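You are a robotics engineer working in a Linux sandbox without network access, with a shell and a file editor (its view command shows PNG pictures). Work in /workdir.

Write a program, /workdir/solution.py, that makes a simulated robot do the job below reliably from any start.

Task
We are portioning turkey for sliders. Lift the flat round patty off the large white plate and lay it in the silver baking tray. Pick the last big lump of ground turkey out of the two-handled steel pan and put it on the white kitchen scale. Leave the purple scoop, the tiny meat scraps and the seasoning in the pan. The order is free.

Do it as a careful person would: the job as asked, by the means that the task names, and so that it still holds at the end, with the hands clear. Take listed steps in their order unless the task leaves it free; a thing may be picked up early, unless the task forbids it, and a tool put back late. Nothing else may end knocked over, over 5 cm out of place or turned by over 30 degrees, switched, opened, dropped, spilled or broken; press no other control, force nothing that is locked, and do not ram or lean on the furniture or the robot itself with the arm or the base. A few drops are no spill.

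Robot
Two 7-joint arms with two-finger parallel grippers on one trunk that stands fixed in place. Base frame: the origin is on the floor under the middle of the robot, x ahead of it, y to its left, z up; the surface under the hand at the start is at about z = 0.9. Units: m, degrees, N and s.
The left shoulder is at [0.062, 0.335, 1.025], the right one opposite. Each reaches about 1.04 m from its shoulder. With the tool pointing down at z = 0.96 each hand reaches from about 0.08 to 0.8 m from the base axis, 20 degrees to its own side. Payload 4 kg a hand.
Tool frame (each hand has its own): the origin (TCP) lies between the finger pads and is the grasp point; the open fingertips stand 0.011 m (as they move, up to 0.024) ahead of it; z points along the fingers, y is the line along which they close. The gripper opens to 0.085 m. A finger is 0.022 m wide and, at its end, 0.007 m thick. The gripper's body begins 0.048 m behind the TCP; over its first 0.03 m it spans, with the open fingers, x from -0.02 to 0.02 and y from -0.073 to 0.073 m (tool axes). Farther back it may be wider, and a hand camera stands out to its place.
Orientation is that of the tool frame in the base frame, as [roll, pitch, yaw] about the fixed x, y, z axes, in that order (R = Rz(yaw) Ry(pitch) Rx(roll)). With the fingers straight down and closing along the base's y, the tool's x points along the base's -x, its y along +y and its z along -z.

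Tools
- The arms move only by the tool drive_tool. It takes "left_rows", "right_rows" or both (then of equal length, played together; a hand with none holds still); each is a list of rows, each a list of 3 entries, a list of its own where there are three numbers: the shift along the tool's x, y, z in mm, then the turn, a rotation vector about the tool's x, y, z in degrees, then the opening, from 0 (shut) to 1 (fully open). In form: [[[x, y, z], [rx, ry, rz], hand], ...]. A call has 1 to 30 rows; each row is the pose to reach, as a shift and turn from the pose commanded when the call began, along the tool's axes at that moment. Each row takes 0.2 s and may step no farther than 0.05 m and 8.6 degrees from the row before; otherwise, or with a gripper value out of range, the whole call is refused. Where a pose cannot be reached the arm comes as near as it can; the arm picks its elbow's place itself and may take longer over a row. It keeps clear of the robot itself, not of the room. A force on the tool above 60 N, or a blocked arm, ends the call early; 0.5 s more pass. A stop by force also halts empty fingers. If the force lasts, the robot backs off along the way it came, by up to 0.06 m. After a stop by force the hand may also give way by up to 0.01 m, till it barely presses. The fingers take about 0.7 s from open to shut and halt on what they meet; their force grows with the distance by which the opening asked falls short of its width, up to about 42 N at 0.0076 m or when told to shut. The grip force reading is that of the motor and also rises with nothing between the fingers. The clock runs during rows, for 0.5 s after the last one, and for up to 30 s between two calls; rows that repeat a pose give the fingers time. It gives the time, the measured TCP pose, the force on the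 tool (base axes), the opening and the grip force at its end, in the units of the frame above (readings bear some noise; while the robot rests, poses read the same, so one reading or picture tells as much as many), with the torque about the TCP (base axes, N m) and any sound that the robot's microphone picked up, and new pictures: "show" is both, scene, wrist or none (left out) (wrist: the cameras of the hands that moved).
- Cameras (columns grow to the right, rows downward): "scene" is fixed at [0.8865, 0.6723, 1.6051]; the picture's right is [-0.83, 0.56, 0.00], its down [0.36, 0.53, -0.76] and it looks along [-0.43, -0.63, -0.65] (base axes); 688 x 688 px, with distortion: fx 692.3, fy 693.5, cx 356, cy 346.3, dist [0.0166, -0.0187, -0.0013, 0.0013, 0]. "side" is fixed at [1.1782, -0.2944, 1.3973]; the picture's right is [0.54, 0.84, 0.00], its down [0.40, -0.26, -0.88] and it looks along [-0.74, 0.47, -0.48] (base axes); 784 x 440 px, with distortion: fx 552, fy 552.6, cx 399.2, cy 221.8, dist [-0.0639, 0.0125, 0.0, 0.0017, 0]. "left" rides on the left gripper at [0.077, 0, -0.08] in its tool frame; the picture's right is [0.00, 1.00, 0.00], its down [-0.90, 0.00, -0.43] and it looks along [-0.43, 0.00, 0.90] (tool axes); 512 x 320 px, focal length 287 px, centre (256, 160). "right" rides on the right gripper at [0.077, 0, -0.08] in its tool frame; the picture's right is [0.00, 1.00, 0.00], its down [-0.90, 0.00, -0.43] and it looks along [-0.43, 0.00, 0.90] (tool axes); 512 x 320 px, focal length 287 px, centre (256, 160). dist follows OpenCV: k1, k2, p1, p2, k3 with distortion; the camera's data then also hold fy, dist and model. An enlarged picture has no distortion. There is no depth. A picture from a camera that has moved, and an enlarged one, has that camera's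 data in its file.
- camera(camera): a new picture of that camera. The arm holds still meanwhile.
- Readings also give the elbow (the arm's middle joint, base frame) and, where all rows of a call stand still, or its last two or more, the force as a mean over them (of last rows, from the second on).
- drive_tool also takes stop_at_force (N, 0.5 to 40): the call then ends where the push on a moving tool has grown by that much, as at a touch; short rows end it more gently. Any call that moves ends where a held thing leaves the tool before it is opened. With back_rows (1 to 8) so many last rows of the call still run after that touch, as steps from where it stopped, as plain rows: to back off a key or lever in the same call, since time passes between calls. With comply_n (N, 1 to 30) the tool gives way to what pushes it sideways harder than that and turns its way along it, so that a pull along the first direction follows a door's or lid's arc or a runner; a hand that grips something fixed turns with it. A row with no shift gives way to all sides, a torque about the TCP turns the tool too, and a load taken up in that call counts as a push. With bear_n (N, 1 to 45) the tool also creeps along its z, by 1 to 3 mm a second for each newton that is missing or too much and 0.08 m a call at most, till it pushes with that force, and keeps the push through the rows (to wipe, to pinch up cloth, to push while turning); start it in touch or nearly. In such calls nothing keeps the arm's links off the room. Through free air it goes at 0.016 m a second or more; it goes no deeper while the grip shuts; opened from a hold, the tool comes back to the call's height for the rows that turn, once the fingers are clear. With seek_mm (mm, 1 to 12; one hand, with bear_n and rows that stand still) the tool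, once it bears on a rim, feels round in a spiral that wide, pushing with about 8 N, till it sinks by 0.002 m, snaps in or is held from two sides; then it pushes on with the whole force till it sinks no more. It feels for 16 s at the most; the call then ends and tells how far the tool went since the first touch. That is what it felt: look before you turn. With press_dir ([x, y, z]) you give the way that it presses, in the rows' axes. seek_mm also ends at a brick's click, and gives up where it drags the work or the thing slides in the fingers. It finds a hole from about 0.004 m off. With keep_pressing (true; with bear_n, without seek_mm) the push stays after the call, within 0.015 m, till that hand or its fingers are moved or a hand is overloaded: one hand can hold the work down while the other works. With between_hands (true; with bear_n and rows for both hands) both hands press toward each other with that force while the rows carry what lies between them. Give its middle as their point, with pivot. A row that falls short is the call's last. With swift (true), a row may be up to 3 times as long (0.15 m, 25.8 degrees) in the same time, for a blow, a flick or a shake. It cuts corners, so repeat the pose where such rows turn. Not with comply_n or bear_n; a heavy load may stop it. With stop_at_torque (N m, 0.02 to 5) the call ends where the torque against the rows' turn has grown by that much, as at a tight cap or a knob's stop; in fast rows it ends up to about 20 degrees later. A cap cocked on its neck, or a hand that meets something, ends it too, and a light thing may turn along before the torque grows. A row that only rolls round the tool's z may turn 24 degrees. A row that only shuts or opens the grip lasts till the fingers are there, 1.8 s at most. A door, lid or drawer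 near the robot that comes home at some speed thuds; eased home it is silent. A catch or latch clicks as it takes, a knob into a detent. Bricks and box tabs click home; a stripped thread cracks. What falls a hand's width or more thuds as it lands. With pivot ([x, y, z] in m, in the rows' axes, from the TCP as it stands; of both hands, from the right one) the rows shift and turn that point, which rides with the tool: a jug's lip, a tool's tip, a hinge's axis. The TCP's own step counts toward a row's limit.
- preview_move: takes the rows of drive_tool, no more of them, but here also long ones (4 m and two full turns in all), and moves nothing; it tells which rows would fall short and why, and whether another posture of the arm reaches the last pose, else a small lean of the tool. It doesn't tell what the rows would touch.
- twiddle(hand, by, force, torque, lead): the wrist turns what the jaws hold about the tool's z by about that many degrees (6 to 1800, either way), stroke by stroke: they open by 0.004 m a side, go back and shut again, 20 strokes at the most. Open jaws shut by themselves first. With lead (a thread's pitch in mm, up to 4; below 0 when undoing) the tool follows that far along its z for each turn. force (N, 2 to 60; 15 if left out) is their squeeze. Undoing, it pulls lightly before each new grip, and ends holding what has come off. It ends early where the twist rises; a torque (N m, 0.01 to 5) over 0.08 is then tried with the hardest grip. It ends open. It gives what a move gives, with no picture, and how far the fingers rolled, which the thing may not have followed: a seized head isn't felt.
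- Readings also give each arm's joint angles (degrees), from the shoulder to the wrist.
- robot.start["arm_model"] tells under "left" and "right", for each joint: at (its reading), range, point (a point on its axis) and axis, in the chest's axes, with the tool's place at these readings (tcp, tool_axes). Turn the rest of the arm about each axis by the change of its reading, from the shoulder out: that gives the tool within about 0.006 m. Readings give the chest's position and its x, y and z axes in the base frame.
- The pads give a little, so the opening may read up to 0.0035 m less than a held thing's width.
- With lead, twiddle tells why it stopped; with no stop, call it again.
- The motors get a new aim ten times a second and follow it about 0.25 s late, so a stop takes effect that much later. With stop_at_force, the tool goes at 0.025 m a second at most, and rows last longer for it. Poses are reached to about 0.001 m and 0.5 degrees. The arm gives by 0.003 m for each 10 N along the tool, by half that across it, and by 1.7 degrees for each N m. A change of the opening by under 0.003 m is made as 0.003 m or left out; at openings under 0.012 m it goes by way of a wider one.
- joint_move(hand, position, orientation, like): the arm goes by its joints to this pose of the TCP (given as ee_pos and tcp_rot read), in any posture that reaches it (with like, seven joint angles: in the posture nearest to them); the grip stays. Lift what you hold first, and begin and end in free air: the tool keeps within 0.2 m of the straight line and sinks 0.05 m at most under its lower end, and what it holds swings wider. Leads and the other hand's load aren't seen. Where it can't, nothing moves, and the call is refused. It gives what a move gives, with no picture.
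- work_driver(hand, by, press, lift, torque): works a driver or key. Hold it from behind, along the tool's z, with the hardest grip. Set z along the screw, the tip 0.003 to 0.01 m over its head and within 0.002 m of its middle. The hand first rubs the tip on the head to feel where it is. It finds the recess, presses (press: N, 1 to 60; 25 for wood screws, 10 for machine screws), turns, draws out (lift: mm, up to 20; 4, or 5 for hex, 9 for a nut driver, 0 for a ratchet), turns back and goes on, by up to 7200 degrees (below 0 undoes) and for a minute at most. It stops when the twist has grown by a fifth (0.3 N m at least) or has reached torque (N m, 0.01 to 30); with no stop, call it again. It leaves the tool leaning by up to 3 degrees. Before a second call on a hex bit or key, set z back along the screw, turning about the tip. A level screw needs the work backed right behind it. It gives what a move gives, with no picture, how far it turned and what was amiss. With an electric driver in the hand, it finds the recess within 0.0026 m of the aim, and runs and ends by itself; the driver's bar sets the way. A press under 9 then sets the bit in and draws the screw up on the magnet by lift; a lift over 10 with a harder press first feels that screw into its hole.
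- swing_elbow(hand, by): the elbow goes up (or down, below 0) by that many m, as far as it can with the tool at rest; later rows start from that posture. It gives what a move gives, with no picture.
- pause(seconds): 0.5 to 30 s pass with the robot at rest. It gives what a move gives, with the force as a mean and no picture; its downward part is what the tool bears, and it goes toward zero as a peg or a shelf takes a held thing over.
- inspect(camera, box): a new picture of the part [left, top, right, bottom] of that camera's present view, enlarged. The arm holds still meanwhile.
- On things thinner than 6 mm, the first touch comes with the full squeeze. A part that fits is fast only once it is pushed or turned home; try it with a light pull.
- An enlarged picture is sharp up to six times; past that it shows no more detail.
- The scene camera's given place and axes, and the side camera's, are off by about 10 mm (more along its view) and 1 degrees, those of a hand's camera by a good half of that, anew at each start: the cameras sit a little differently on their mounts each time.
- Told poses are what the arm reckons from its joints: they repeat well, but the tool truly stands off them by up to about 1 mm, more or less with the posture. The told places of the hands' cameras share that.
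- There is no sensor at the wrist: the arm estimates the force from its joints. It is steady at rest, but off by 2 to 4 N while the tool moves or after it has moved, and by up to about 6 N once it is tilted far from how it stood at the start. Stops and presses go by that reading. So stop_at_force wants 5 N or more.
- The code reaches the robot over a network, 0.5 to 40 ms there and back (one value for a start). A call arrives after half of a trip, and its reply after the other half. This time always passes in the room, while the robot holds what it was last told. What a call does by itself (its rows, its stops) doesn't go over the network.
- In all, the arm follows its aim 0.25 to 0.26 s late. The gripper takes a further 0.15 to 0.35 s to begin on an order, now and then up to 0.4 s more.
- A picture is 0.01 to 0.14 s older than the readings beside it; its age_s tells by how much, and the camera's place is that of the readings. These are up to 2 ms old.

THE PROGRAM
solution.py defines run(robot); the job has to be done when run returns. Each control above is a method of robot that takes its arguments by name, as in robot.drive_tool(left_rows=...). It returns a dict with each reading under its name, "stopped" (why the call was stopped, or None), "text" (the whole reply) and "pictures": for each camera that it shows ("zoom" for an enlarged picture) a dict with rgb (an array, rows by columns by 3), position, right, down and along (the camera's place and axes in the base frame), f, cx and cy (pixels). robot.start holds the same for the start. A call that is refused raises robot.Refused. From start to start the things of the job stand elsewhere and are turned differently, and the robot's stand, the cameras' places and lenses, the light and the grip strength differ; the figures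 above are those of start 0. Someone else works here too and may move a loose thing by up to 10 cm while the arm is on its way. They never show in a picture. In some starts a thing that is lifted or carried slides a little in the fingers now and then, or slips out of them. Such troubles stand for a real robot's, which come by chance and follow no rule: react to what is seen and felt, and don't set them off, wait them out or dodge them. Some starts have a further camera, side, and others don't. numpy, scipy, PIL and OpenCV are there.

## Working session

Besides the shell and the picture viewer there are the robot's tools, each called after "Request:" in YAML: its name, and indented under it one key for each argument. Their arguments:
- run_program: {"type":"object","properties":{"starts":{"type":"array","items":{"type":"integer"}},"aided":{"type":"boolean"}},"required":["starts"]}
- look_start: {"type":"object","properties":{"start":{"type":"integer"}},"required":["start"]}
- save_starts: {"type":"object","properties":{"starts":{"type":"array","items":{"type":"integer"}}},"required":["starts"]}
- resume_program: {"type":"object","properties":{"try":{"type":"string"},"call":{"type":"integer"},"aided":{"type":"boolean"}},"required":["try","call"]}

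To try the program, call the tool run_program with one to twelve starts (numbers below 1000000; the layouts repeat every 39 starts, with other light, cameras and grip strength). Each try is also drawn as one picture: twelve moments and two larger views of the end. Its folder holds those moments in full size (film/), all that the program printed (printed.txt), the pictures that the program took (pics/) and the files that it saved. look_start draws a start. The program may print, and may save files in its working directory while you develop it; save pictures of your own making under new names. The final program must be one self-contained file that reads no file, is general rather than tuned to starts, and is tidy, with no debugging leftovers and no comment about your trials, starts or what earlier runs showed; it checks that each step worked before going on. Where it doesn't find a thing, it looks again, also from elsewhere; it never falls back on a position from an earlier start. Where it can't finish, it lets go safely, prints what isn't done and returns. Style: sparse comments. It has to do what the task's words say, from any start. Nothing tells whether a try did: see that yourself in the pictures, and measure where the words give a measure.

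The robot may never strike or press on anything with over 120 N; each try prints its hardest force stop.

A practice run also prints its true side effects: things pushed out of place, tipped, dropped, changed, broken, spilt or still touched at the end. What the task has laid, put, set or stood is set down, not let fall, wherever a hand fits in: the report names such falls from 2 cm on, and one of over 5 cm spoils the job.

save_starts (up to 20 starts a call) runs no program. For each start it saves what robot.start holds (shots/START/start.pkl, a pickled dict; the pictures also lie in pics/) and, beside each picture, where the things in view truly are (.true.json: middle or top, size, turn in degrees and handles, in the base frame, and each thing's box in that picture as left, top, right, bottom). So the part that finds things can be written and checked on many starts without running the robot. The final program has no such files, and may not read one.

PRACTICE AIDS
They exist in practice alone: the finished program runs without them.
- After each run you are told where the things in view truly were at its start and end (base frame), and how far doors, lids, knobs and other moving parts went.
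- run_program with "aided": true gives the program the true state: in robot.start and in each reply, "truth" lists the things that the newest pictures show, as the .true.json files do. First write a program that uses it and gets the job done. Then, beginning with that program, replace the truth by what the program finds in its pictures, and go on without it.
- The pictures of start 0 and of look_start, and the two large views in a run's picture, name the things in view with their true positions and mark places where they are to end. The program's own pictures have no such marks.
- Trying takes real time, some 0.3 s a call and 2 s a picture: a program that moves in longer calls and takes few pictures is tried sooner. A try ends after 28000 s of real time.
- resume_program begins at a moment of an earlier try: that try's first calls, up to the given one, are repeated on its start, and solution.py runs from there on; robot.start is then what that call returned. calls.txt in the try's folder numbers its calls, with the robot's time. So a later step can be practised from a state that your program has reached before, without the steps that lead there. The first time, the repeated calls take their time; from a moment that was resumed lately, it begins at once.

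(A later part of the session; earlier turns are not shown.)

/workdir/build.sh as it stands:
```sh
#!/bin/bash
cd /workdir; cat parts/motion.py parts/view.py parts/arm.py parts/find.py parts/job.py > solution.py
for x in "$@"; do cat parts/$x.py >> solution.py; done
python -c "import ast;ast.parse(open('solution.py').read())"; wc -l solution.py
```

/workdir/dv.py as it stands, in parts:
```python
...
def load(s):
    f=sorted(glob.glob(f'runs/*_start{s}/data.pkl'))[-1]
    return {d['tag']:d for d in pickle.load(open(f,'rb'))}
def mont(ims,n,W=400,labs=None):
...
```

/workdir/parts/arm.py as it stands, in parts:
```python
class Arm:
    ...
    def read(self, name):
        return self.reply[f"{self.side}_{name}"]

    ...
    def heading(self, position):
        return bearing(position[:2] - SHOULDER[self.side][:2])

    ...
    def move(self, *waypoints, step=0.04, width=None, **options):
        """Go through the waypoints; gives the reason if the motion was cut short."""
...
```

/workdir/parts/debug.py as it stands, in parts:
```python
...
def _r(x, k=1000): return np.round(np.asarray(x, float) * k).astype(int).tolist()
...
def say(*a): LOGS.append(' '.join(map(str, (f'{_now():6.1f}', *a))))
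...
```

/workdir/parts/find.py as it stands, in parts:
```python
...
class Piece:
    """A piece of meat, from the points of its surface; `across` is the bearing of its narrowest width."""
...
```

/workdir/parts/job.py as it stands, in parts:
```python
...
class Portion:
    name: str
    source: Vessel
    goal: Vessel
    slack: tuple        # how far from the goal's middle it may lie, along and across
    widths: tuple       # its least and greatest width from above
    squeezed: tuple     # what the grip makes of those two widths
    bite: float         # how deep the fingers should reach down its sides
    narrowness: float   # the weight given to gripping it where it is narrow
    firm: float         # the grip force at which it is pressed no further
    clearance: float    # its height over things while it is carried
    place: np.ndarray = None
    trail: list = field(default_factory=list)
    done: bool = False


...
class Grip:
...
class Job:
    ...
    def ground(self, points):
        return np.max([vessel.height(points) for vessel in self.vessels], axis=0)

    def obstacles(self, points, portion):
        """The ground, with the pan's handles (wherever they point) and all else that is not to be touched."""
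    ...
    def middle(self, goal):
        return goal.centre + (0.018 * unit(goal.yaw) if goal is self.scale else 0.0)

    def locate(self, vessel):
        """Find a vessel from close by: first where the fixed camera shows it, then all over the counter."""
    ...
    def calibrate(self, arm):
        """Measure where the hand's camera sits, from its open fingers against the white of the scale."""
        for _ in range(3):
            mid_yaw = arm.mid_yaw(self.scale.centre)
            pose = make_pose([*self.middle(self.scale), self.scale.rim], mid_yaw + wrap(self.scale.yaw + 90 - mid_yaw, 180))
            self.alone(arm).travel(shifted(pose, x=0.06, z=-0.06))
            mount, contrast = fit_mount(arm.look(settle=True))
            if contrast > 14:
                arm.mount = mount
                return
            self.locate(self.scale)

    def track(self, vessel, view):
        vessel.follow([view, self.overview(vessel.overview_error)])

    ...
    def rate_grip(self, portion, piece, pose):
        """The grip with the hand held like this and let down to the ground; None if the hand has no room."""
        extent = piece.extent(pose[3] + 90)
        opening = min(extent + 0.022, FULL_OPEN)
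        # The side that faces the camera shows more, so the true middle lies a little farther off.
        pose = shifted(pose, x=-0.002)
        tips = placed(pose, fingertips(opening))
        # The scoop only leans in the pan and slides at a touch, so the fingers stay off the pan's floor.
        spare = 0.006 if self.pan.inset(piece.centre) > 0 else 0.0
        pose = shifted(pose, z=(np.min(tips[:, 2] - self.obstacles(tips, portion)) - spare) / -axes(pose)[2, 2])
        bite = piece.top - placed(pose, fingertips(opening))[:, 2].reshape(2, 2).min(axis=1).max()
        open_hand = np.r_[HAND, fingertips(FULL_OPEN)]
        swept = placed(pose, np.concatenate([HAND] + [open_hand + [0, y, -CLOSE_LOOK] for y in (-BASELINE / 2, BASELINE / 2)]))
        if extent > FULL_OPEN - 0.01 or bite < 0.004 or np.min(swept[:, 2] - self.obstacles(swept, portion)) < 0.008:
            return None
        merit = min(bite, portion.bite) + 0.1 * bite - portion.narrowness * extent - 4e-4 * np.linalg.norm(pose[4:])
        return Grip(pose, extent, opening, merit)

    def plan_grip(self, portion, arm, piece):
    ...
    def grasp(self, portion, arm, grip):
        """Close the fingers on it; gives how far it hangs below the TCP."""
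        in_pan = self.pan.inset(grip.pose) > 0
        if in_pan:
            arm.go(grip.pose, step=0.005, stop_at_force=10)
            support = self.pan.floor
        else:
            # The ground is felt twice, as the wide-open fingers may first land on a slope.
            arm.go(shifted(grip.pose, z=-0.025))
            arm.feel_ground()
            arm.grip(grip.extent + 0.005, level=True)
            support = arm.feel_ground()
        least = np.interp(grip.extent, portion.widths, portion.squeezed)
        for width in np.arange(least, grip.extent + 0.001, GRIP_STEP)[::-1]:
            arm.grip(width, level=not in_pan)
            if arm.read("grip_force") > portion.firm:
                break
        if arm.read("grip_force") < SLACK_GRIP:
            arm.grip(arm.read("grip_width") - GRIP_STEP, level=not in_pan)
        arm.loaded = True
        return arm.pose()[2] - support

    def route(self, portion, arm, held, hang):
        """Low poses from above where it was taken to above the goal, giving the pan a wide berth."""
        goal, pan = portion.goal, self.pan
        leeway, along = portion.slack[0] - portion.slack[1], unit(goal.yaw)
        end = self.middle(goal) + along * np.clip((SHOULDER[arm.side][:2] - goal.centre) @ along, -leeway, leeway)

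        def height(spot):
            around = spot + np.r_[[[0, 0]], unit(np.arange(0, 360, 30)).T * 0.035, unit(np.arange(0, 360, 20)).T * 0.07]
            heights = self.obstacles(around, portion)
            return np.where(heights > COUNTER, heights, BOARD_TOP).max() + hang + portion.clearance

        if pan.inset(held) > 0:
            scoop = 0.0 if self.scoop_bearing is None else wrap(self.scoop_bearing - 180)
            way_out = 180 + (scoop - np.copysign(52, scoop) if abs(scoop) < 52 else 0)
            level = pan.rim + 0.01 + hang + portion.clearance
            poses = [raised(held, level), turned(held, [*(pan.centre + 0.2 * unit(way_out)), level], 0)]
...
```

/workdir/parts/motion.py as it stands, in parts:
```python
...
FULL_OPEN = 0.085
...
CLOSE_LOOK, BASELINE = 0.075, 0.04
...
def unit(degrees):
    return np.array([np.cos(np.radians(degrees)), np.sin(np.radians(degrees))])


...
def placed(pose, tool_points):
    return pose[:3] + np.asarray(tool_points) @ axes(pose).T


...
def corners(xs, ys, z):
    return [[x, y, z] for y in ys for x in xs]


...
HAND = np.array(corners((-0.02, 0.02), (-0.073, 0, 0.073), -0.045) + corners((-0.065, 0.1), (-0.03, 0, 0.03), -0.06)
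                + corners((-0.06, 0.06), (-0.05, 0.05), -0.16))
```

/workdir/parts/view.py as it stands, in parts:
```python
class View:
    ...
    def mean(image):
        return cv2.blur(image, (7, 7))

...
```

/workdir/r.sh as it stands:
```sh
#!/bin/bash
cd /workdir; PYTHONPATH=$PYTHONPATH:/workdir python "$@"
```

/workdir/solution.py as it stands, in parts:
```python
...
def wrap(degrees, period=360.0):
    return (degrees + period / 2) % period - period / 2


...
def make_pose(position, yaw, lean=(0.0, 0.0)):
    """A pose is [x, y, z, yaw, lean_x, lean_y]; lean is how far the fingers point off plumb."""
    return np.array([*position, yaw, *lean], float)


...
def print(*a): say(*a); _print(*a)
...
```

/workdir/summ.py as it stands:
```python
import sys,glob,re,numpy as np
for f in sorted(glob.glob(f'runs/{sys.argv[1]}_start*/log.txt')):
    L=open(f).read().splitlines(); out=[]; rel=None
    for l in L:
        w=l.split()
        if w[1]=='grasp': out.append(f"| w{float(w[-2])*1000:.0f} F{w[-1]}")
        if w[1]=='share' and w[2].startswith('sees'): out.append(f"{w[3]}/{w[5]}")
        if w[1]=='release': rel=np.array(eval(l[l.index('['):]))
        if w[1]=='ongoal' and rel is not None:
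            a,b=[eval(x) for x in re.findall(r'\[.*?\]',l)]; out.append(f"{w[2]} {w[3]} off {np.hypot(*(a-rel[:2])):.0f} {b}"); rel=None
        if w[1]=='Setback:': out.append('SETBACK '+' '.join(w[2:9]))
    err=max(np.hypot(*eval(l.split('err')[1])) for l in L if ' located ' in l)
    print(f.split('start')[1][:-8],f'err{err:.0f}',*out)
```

```bash
cd /workdir && sed -n '/FAULT lump/,/plan patty/p' runs/031_start5/log.txt | grep -E "plan|grasp|moved|sees|ongoal" | cut -c1-110 | head -28; ./r.sh -c "
import pickle
from dv import mont
L=pickle.load(open('runs/031_start5/log.pkl','rb'))
k=[i for i,e in enumerate(L) if e['tag']=='check_hold'][2:6]
sel=[j for i in k for j in (i-4,i-1,i)]
mont([L[i]['rgb'] for i in sel],6,316,[f'{i} {L[i][\"tag\"]}' for i in sel])"
```

```text
  86.9   share sees_meat_held 0.0 force 0.1
  86.9   share sees_meat_held 0.0 force 0.1
 117.6 ongoal lump False [498, 99] [70, 42, 931]
 117.6 plan lump [497, 100, 921] [108.   0.   0.] [42, 64, -7]
 124.6 plan lump [501, 99, 920] [126.   0.   0.] [49, 71, -10]
 129.1   moved left [501, 100, 934] aim z 910 stopped in row 5 (left hand): the force on the tool changed 
 132.3   moved left [501, 99, 938] aim z 903 stopped in row 3 (left hand): the force on the tool changed 
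 145.5 grasp [501, 99, 942] hang 25 w 0.0188 1.1
 146.2   share sees_meat_held 0.0 force 0.1
 146.2   share sees_meat_held 0.0 force 0.1
 157.0 ongoal lump False [508, 101] [71, 38, 928]
 157.0 plan lump [507, 103, 922] [117.   0.   0.] [38, 60, -5]
 166.8 plan lump [506, 103, 922] [114.   0.   0.] [40, 62, -6]
 170.6   moved left [505, 103, 936] aim z 912 stopped in row 5 (left hand): the force on the tool changed 
 173.3   moved left [506, 103, 940] aim z 906 stopped in row 3 (left hand): the force on the tool changed 
 183.7 grasp [505, 103, 944] hang 26 w 0.0155 1.3
 184.4   share sees_meat_held 0.03 force 0.0
 184.4   share sees_meat_held 0.03 force 0.0
 193.6 ongoal lump False [501, 100] [72, 44, 931]
 193.6 plan lump [500, 102, 921] [111.   0.   0.] [44, 66, -8]
 201.4 plan lump [506, 101, 920] [123.   0.   0.] [45, 67, -8]
 205.7   moved left [506, 102, 935] aim z 911 stopped in row 5 (left hand): the force on the tool changed 
 208.3   moved left [506, 102, 939] aim z 905 stopped in row 3 (left hand): the force on the tool changed 
 219.9 grasp [506, 101, 943] hang 25 w 0.0175 1.4
 220.6   share sees_meat_held 0.0 force 0.1
 220.6   share sees_meat_held 0.0 force 0.1
 230.0 ongoal lump False [501, 100] [67, 39, 932]
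 230.0 plan lump [500, 102, 922] [114.   0.   0.] [39, 61, -5]
```

View /tmp/m.png

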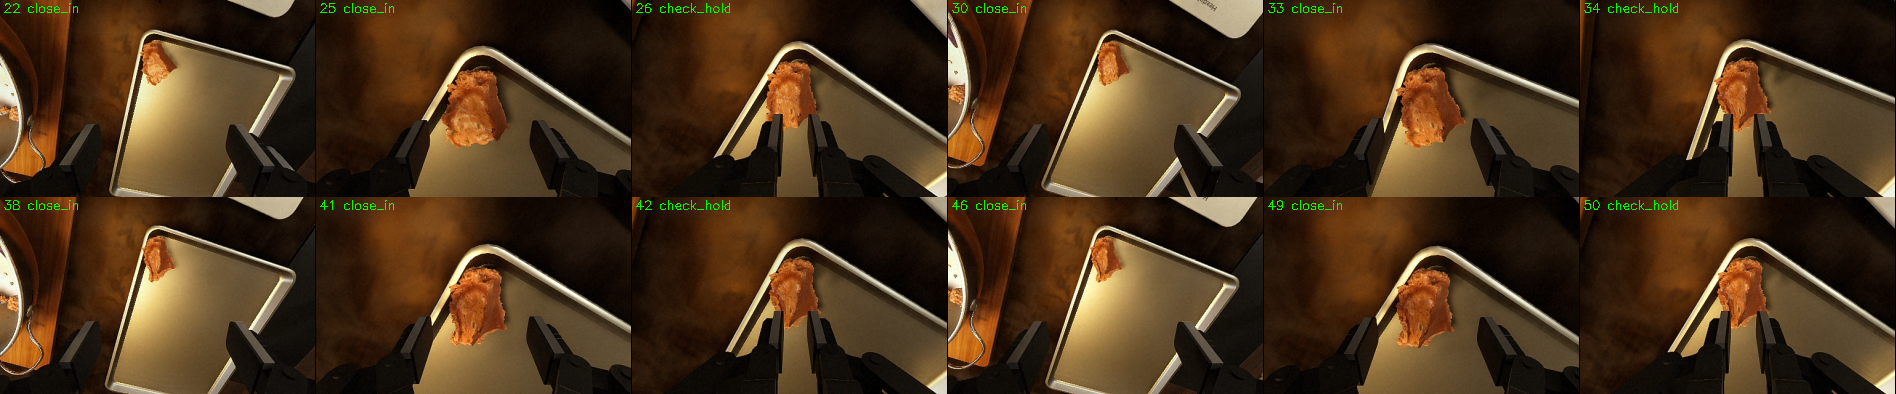

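```bash
cd /workdir && python - <<'EOF'
def sub(f,a,b):
    s=open(f).read(); assert s.count(a)==1,(f,a,s.count(a)); open(f,'w').write(s.replace(a,b))
sub('parts/job.py','''    done: bool = False
''','''    grasps: int = 0
    done: bool = False
''')
sub('parts/job.py','''        arm.loaded = True
        return arm.pose()[2] - support
''','''        arm.loaded = True
        portion.grasps += 1
        if portion.grasps > 2 and not in_pan:
            self.draw_clear(portion, arm)
        return arm.pose()[2] - support

    def draw_clear(self, portion, arm):
        """Slide it toward level ground, in case a rim keeps the fingers from reaching down its sides."""
        pose = arm.pose()
        lane = np.array(corners(np.linspace(0.02, 0.1, 17), (-0.03, 0.0, 0.03), 0.0))[:, :2]

        def unevenness(way):
            ahead = pose[:2] + lane @ unit(way + np.array([0, 90])).T
            return np.abs(self.obstacles(ahead, portion) - self.ground(pose)).mean()

        end = pose[:2] + 0.05 * unit(min(range(0, 360, 15), key=unevenness))
        arm.move(np.r_[end, pose[2:]], step=0.005, stop_at_force=8)
''')
EOF
cat > parts/fault2.py <<'EOF'


_rng = []
def _kick(job):
    if not _rng: _rng.append(np.random.default_rng(int(job.robot.start["pictures"]["scene"]["rgb"][::7, ::7].astype(int).sum())))
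    return _rng[0].uniform(0.05, 0.1) * unit(_rng[0].uniform(0, 360))
_serve, _deliver, _close = Job.serve, Job.deliver, Job.close_in
_once = set()
def _fserve(self, portion):
    if ('s', portion.name) not in _once:
        _once.add(('s', portion.name)); d = _kick(self); portion.source.centre = portion.source.centre + d; say('FAULT source', _r(d))
    return _serve(self, portion)
def _fdeliver(self, portion, *a):
    if ('d', portion.name) not in _once:
        _once.add(('d', portion.name)); d = _kick(self); portion.goal.centre = portion.goal.centre + d; say('FAULT goal', _r(d))
    return _deliver(self, portion, *a)
def _fclose(self, portion, arm, piece):
    if ('c', portion.name) not in _once and portion is self.patty:
        _once.add(('c', portion.name)); d = _kick(self) * _rng[0].uniform(0.15, 1); piece = Piece(piece.points + [*d, 0]); portion.place = portion.place + [*d, 0]; say('FAULT piece', _r(d))
    return _close(self, portion, arm, piece)
Job.serve, Job.deliver, Job.close_in = _fserve, _fdeliver, _fclose
EOF
./build.sh debug fault
```

```text
885 solution.py
```

Request:
run_program:
  starts: [5]
  aided: true

```text
start 5: the program ran to its end; ended at 324 s after 271 calls; force stops 0; side effects: none; picture: runs/032_start5/film.png
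truly, at the start (base frame, m): turkey patty middle [0.745, -0.102, 0.915]; baking tray middle [0.396, 0.237, 0.909], turned -87.0 degrees; ground turkey lump middle [0.833, 0.198, 0.936]; kitchen scale pan top [0.43, -0.112, 0.918], turned 0.0 degrees; kitchen scale middle [0.43, -0.13, 0.909], turned 0.0 degrees; kitchen scale tare button middle [0.485, -0.216, 0.919], slid to -0.0 (shut 0.0, open 0.002); purple portion scoop middle [0.704, 0.127, 0.984], turned 45.0 degrees; ground turkey scrap middle [0.715, 0.256, 0.935]; ground turkey scrap middle [0.744, 0.263, 0.923]; steel mixing pan middle [0.801, 0.2, 0.969], turned -90.0 degrees; parsley leaf middle [0.772, 0.124, 0.92], turned -90.0 degrees; white patty plate middle [0.69, -0.133, 0.912], turned -90.0 degrees; parsley leaf middle [0.782, 0.288, 0.92], turned -90.0 degrees
truly, at the end (base frame, m): turkey patty middle [0.403, 0.168, 0.912]; baking tray middle [0.396, 0.237, 0.909], turned -87.0 degrees; ground turkey lump middle [0.431, -0.119, 0.93]; kitchen scale pan top [0.43, -0.112, 0.918], turned 0.0 degrees
truly, parts that move: kitchen scale tare button slides from 0 (shut) to 2 (open) mm: -0 at the start, -0 to -0 on the way, -0 at the end
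FAULT lump [485, 65, 992]
Setback: the lump slipped from the fingers.
Setback: the lump slipped from the fingers.
Setback: the lump slipped from the fingers.
FAULT patty [398, 166, 947]
Setback: still held.
Done: lump to the scale.
Done: patty to the tray.
```

```bash
cd /workdir && ./build.sh debug fault2
```

```text
885 solution.py
```

Request:
run_program:
  starts: [8,9,10,11,13,19]
  aided: true

```text
start 8: the program ran to its end; ended at 184 s after 148 calls; force stops 0; side effects: none; picture: runs/033_start8/film.png
truly, at the start (base frame, m): turkey patty middle [0.695, -0.102, 0.915]; baking tray middle [0.38, 0.247, 0.909], turned -103.0 degrees; ground turkey lump middle [0.783, 0.197, 0.936]; kitchen scale pan top [0.38, -0.112, 0.918], turned 0.0 degrees; kitchen scale middle [0.38, -0.13, 0.909], turned 0.0 degrees; kitchen scale tare button middle [0.435, -0.216, 0.919], slid to -0.0 (shut 0.0, open 0.002); white patty plate middle [0.64, -0.134, 0.912], turned -90.0 degrees; purple portion scoop middle [0.654, 0.127, 0.984], turned 45.0 degrees
truly, at the end (base frame, m): turkey patty middle [0.365, 0.182, 0.913]; baking tray middle [0.38, 0.247, 0.909], turned -103.0 degrees; ground turkey lump middle [0.382, -0.114, 0.935]; kitchen scale pan top [0.38, -0.112, 0.918], turned 0.0 degrees
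truly, parts that move: kitchen scale tare button slides from 0 (shut) to 2 (open) mm: -0 at the start, -0 to -0 on the way, -0 at the end
Setback: the hand has no room to take the patty.
Done: lump to the scale.
Done: patty to the tray.

start 9: the program ran to its end; ended at 188 s after 152 calls; force stops 0; side effects: none; picture: runs/033_start9/film.png
truly, at the start (base frame, m): turkey patty middle [0.645, -0.152, 0.915]; baking tray middle [0.327, 0.197, 0.909], turned 86.0 degrees; ground turkey lump middle [0.733, 0.148, 0.936]; kitchen scale pan top [0.33, -0.162, 0.918], turned 0.0 degrees; kitchen scale middle [0.33, -0.18, 0.909], turned 0.0 degrees; kitchen scale tare button middle [0.385, -0.266, 0.919], slid to -0.0 (shut 0.0, open 0.002); purple portion scoop middle [0.604, 0.077, 0.984], turned 45.0 degrees; white patty plate middle [0.59, -0.183, 0.912], turned -90.0 degrees; ground turkey scrap middle [0.615, 0.206, 0.935]; parsley leaf middle [0.632, 0.181, 0.92], turned -90.0 degrees; ground turkey scrap middle [0.644, 0.213, 0.923]; onion bit middle [0.654, 0.1, 0.921], turned -90.0 degrees; parsley leaf middle [0.652, 0.079, 0.92], turned -90.0 degrees; parsley leaf middle [0.661, 0.082, 0.92], turned -90.0 degrees; steel mixing pan middle [0.701, 0.15, 0.969], turned -90.0 degrees; parsley leaf middle [0.672, 0.074, 0.92], turned -90.0 degrees
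truly, at the end (base frame, m): turkey patty middle [0.318, 0.126, 0.913]; baking tray middle [0.327, 0.197, 0.909], turned 86.0 degrees; ground turkey lump middle [0.335, -0.165, 0.935]; kitchen scale pan top [0.33, -0.162, 0.918], turned 0.0 degrees; slider bun middle [0.63, 0.675, 0.922]; kitchen scale tare button middle [0.385, -0.266, 0.919], slid to -0.0 (shut 0.0, open 0.002)
truly, parts that move: kitchen scale tare button slides from 0 (shut) to 2 (open) mm: -0 at the start, -0 to -0 on the way, -0 at the end
Setback: the patty is not where it was seen.
Done: lump to the scale.
Done: patty to the tray.

start 10: the program ran to its end; ended at 175 s after 140 calls; force stops 0; side effects: none; picture: runs/033_start10/film.png
truly, at the start (base frame, m): turkey patty middle [0.745, -0.152, 0.915]; baking tray middle [0.425, 0.174, 0.909], turned -96.0 degrees; ground turkey lump middle [0.833, 0.147, 0.936]; kitchen scale pan top [0.43, -0.162, 0.918], turned 0.0 degrees; kitchen scale middle [0.43, -0.18, 0.909], turned 0.0 degrees; kitchen scale tare button middle [0.485, -0.266, 0.919], slid to -0.0 (shut 0.0, open 0.002); purple portion scoop middle [0.704, 0.077, 0.984], turned 45.0 degrees; white patty plate middle [0.69, -0.184, 0.912], turned -90.0 degrees; ground turkey scrap middle [0.715, 0.206, 0.935]
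truly, at the end (base frame, m): turkey patty middle [0.422, 0.11, 0.913]; baking tray middle [0.425, 0.174, 0.909], turned -96.0 degrees; ground turkey lump middle [0.443, -0.166, 0.934]; kitchen scale pan top [0.43, -0.162, 0.918], turned 0.0 degrees
truly, parts that move: kitchen scale tare button slides from 0 (shut) to 2 (open) mm: -0 at the start, -0 to -0 on the way, -0 at the end
Done: lump to the scale.
Done: patty to the tray.

start 11: the program ran to its end; ended at 177 s after 147 calls; force stops 0; side effects: none; picture: runs/033_start11/film.png
truly, at the start (base frame, m): turkey patty middle [0.695, -0.102, 0.915]; baking tray middle [0.376, 0.305, 0.909], turned 83.0 degrees; ground turkey lump middle [0.783, 0.197, 0.936]; kitchen scale pan top [0.38, -0.112, 0.918], turned 0.0 degrees; kitchen scale middle [0.38, -0.13, 0.909], turned 0.0 degrees; kitchen scale tare button middle [0.435, -0.216, 0.919], slid to -0.0 (shut 0.0, open 0.002); purple portion scoop middle [0.654, 0.127, 0.984], turned 45.0 degrees; ground turkey scrap middle [0.665, 0.256, 0.935]; ground turkey scrap middle [0.694, 0.263, 0.923]; white patty plate middle [0.64, -0.134, 0.912], turned -90.0 degrees; steel mixing pan middle [0.751, 0.2, 0.969], turned -90.0 degrees; parsley leaf middle [0.722, 0.124, 0.92], turned -90.0 degrees; parsley leaf middle [0.732, 0.287, 0.92], turned -90.0 degrees; bamboo chopping board middle [0.756, 0.221, 0.908], turned -90.0 degrees
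truly, at the end (base frame, m): turkey patty middle [0.37, 0.242, 0.913]; baking tray middle [0.376, 0.305, 0.909], turned 83.0 degrees; ground turkey lump middle [0.381, -0.111, 0.935]; kitchen scale pan top [0.38, -0.112, 0.918], turned 0.0 degrees
truly, parts that move: kitchen scale tare button slides from 0 (shut) to 2 (open) mm: -0 at the start, -0 to -0 on the way, -0 at the end
Setback: the hand has no room to take the patty.
Done: lump to the scale.
Done: patty to the tray.

start 13: the program ran to its end; ended at 185 s after 148 calls; force stops 0; side effects: none; picture: runs/033_start13/film.png
truly, at the start (base frame, m): turkey patty middle [0.645, -0.102, 0.915]; baking tray middle [0.339, 0.235, 0.909], turned -95.0 degrees; ground turkey lump middle [0.733, 0.197, 0.936]; kitchen scale pan top [0.33, -0.112, 0.918], turned 0.0 degrees; kitchen scale tare button middle [0.385, -0.216, 0.919], slid to -0.0 (shut 0.0, open 0.002); kitchen scale middle [0.33, -0.13, 0.909], turned 0.0 degrees; white patty plate middle [0.59, -0.134, 0.912], turned -90.0 degrees; purple portion scoop middle [0.604, 0.127, 0.984], turned 45.0 degrees; parsley leaf middle [0.652, 0.128, 0.92], turned -90.0 degrees; parsley leaf middle [0.662, 0.131, 0.92], turned -90.0 degrees; parsley leaf middle [0.672, 0.124, 0.92], turned -90.0 degrees; onion bit middle [0.654, 0.15, 0.921], turned -90.0 degrees; ground turkey scrap middle [0.615, 0.256, 0.935]; parsley leaf middle [0.632, 0.231, 0.92], turned -90.0 degrees; ground turkey scrap middle [0.644, 0.263, 0.923]; steel mixing pan middle [0.701, 0.2, 0.969], turned -90.0 degrees
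truly, at the end (base frame, m): turkey patty middle [0.328, 0.174, 0.913]; baking tray middle [0.339, 0.235, 0.909], turned -95.0 degrees; ground turkey lump middle [0.327, -0.108, 0.936]; kitchen scale pan top [0.33, -0.112, 0.918], turned 0.0 degrees; slider bun middle [0.63, 0.725, 0.922]
truly, parts that move: kitchen scale tare button slides from 0 (shut) to 2 (open) mm: -0 at the start, -0 to -0 on the way, -0 at the end
Done: lump to the scale.
Done: patty to the tray.

start 19: the program ran to its end; ended at 182 s after 149 calls; force stops 0; side effects: none; picture: runs/033_start19/film.png
truly, at the start (base frame, m): turkey patty middle [0.695, -0.102, 0.915]; baking tray middle [0.339, 0.293, 0.909], turned 91.0 degrees; ground turkey lump middle [0.783, 0.197, 0.936]; kitchen scale pan top [0.38, -0.112, 0.918], turned 0.0 degrees; kitchen scale middle [0.38, -0.13, 0.909], turned 0.0 degrees; kitchen scale tare button middle [0.435, -0.216, 0.919], slid to -0.0 (shut 0.0, open 0.002); purple portion scoop middle [0.654, 0.127, 0.984], turned 45.0 degrees; ground turkey scrap middle [0.665, 0.256, 0.935]; ground turkey scrap middle [0.694, 0.263, 0.923]; white patty plate middle [0.64, -0.134, 0.912], turned -90.0 degrees; steel mixing pan middle [0.751, 0.2, 0.969], turned -90.0 degrees; parsley leaf middle [0.732, 0.287, 0.92], turned -90.0 degrees; bamboo chopping board middle [0.756, 0.221, 0.908], turned -90.0 degrees; parsley leaf middle [0.809, 0.206, 0.92], turned -90.0 degrees
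truly, at the end (base frame, m): turkey patty middle [0.345, 0.225, 0.913]; baking tray middle [0.339, 0.293, 0.909], turned 91.0 degrees; ground turkey lump middle [0.382, -0.119, 0.935]; kitchen scale pan top [0.38, -0.112, 0.918], turned 0.0 degrees
truly, parts that move: kitchen scale tare button slides from 0 (shut) to 2 (open) mm: -0 at the start, -0 to -0 on the way, -0 at the end
Setback: the patty is not where it was seen.
Done: lump to the scale.
Done: patty to the tray.
```

```bash
cd /workdir && sed -n '/FAULT patty/,$p' runs/031_start7/log.txt | grep -E "plan|grasp|pieces|sees|Setback" | cut -c1-130 | head -16; ./r.sh -c "
import pickle
from dv import mont
L=pickle.load(open('runs/031_start7/log.pkl','rb'))
k=[i for i,e in enumerate(L) if e['tag']=='let_go'][-1]
sel=list(range(k+1,len(L)))[4:][:18]
mont([L[i]['rgb'] for i in sel],6,316,[f'{L[i][\"t\"]:.0f} {L[i][\"tag\"]}' for i in sel])"
```

```text
 204.7   share sees_meat_held 0.0 force 0.1
 204.7 Setback: the patty slipped from the fingers.
 204.7   share sees_meat_held 0.0 force 0.1
 222.6   pieces []
 235.8   pieces [([558, -140], [79, 54, 919], 141), ([669, -87], [33, 14, 917], 78)]
 235.8 Setback: the hand has no room to take the patty.
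 241.6   pieces [([437, -207], [55, 23, 947], 3), ([557, -139], [75, 51, 919], 141)]
 241.6 plan patty [555, -138, 911] [-204.    0.    0.] [75, 85, 18]
 250.8   pieces [([558, -138], [71, 49, 919], 132)]
 250.8 plan patty [560, -139, 911] [-33.   0.   0.] [70, 85, 17]
 262.7   pieces [([556, -135], [71, 49, 919], 135)]
 262.7 plan patty [558, -136, 911] [-30.   0.   0.] [70, 85, 17]
 281.7 grasp [558, -137, 923] hang 23 w 0.048 0.9
 282.7   share sees_meat_held 0.97 force 0.7
 284.7   share sees_meat_held 1.0 force 0.9
 305.1   pieces [([433, 128], [70, 57, 922], 144)]
```

View /tmp/m.png

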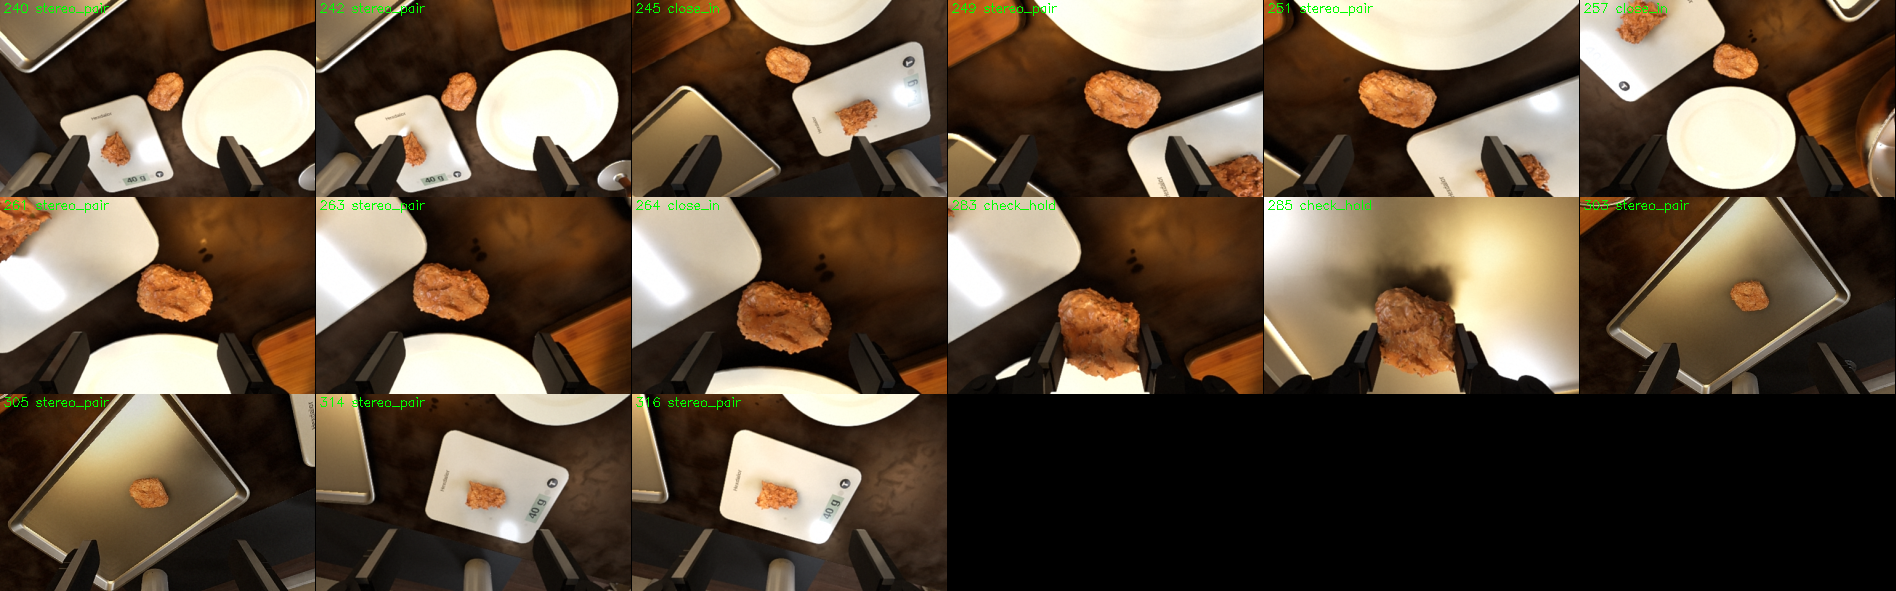

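```bash
cd /workdir && python - <<'EOF'
def sub(f,a,b):
    s=open(f).read(); assert s.count(a)==1,(f,a,s.count(a)); open(f,'w').write(s.replace(a,b))
sub('parts/job.py','''        swept = placed(pose, np.concatenate([HAND] + [open_hand + [0, y, -CLOSE_LOOK] for y in (-BASELINE / 2, BASELINE / 2)]))
        if extent > FULL_OPEN - 0.01 or bite < 0.004 or np.min(swept[:, 2] - self.obstacles(swept, portion)) < 0.008:
            return None
        merit = min(bite, portion.bite) + 0.1 * bite - portion.narrowness * extent - 4e-4 * np.linalg.norm(pose[4:])
        return Grip(pose, extent, opening, merit)
''','''        looking = [open_hand + [0, y, -CLOSE_LOOK] for y in (-BASELINE / 2, BASELINE / 2)]
        swept = placed(pose, np.concatenate([HAND, *looking]))
        if opening < extent + 0.004 or np.min(swept[:, 2] - self.obstacles(swept, portion)) < 0.008:
            return None
        tightness = max(extent + 0.012 - opening, 0.0)
        merit = min(bite, portion.bite) + 0.1 * bite - portion.narrowness * extent - 2 * tightness
        return Grip(pose, extent, opening, merit - 4e-4 * np.linalg.norm(pose[4:]))
''')
EOF
./build.sh; awk 'length>120{print FILENAME":"FNR": "length": "$0}' parts/motion.py parts/view.py parts/arm.py parts/find.py parts/job.py; python -m pyflakes solution.py 2>&1 | head; for n in $(grep -oP '^\s*def \K\w+|^class \K\w+' solution.py | sort -u); do c=$(grep -c "\b$n\b" solution.py); [ $c -lt 2 ] && echo unused $n; done; python summ.py 031 | cut -c1-60 >/dev/null; python summ.py 033 | grep -oP "patty True off \d+" | tr '\n' ' '
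```

```text
813 solution.py
parts/view.py:45: 123:         facing = [np.maximum(-(dx * x + dy * y) / slope, 0) ** 8 for x, y in unit(np.arange(24) * 15).T.astype(np.float32)]
parts/arm.py:37: 127:         leans = pose[4:] + np.arange(0, 45, 0.25)[:, None] * unit(self.heading(pose) if lean_bearing is None else lean_bearing)
parts/find.py:34: 131:         return np.minimum(self.length / 2 - np.abs(offset @ unit(self.yaw)), self.width / 2 - np.abs(offset @ unit(self.yaw + 90)))
parts/job.py:123: 124:             pose = make_pose([*self.middle(self.scale), self.scale.rim], mid_yaw + wrap(self.scale.yaw + 90 - mid_yaw, 180))
python3.13: No module named pyflakes
unused run
patty True off 3 patty True off 4 patty True off 0 patty True off 6 patty True off 5 patty True off 5 
```

```bash
cd /workdir && python - <<'EOF'
def sub(f,a,b):
    s=open(f).read(); assert s.count(a)==1,(f,a,s.count(a)); open(f,'w').write(s.replace(a,b))
sub('parts/view.py','''        facing = [np.maximum(-(dx * x + dy * y) / slope, 0) ** 8 for x, y in unit(np.arange(24) * 15).T.astype(np.float32)]
''','''        ways = unit(np.arange(24) * 15).T.astype(np.float32)
        facing = [np.maximum(-(dx * x + dy * y) / slope, 0) ** 8 for x, y in ways]
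''')
sub('parts/arm.py','''        leans = pose[4:] + np.arange(0, 45, 0.25)[:, None] * unit(self.heading(pose) if lean_bearing is None else lean_bearing)
''','''        way = unit(self.heading(pose) if lean_bearing is None else lean_bearing)
        leans = pose[4:] + np.arange(0, 45, 0.25)[:, None] * way
''')
sub('parts/find.py','''        return np.minimum(self.length / 2 - np.abs(offset @ unit(self.yaw)), self.width / 2 - np.abs(offset @ unit(self.yaw + 90)))
''','''        along, across = np.abs(offset @ unit(self.yaw)), np.abs(offset @ unit(self.yaw + 90))
        return np.minimum(self.length / 2 - along, self.width / 2 - across)
''')
sub('parts/job.py','''            pose = make_pose([*self.middle(self.scale), self.scale.rim], mid_yaw + wrap(self.scale.yaw + 90 - mid_yaw, 180))
''','''            yaw = mid_yaw + wrap(self.scale.yaw + 90 - mid_yaw, 180)
            pose = make_pose([*self.middle(self.scale), self.scale.rim], yaw)
''')
sub('parts/job.py','''            self.locate(self.scale)

    def track''','''            self.locate(self.scale)
        print(f"The {arm.side} hand's camera was not measured; its given place is used.")

    def track''')
EOF
./build.sh; cp solution.py final_candidate.py; md5sum solution.py; grep -nE "open\(|pickle|truth|import |print\(|#" solution.py | cut -c1-150
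```

```text
818 solution.py
c458ed2b01efea715c86da85dcbb4262  solution.py
2:from dataclasses import dataclass, field
4:import cv2
5:import numpy as np
6:from scipy import ndimage
7:from scipy.spatial.transform import Rotation
345:    seen: float         # the share of the rim that the picture shows
346:    weakest: float      # the same for its worst quarter
451:    slack: tuple        # how far from the goal's middle it may lie, along and across
452:    widths: tuple       # its least and greatest width from above
453:    squeezed: tuple     # what the grip makes of those two widths
454:    bite: float         # how deep the fingers should reach down its sides
455:    narrowness: float   # the weight given to gripping it where it is narrow
456:    firm: float         # the grip force at which it is pressed no further
457:    clearance: float    # its height over things while it is carried
555:            # The yaw is made to point away from the display and the button.
574:        print(f"The {arm.side} hand's camera was not measured; its given place is used.")
621:        # The side that faces the camera shows more, so the true middle lies a little farther off.
624:        # The scoop only leans in the pan and slides at a touch, so the fingers stay off the pan's floor.
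684:            # The ground is felt twice, as the wide-open fingers may first land on a slope.
786:                print(f"Setback: {setback}.")
807:                print(f"The {arm.side} hand is not parked: {trouble}.")
815:        print(f"Stopped: {trouble}.")
818:        print(f"{'Done' if portion.done else 'Not done'}: {portion.name} to the {portion.goal.name}.")
```

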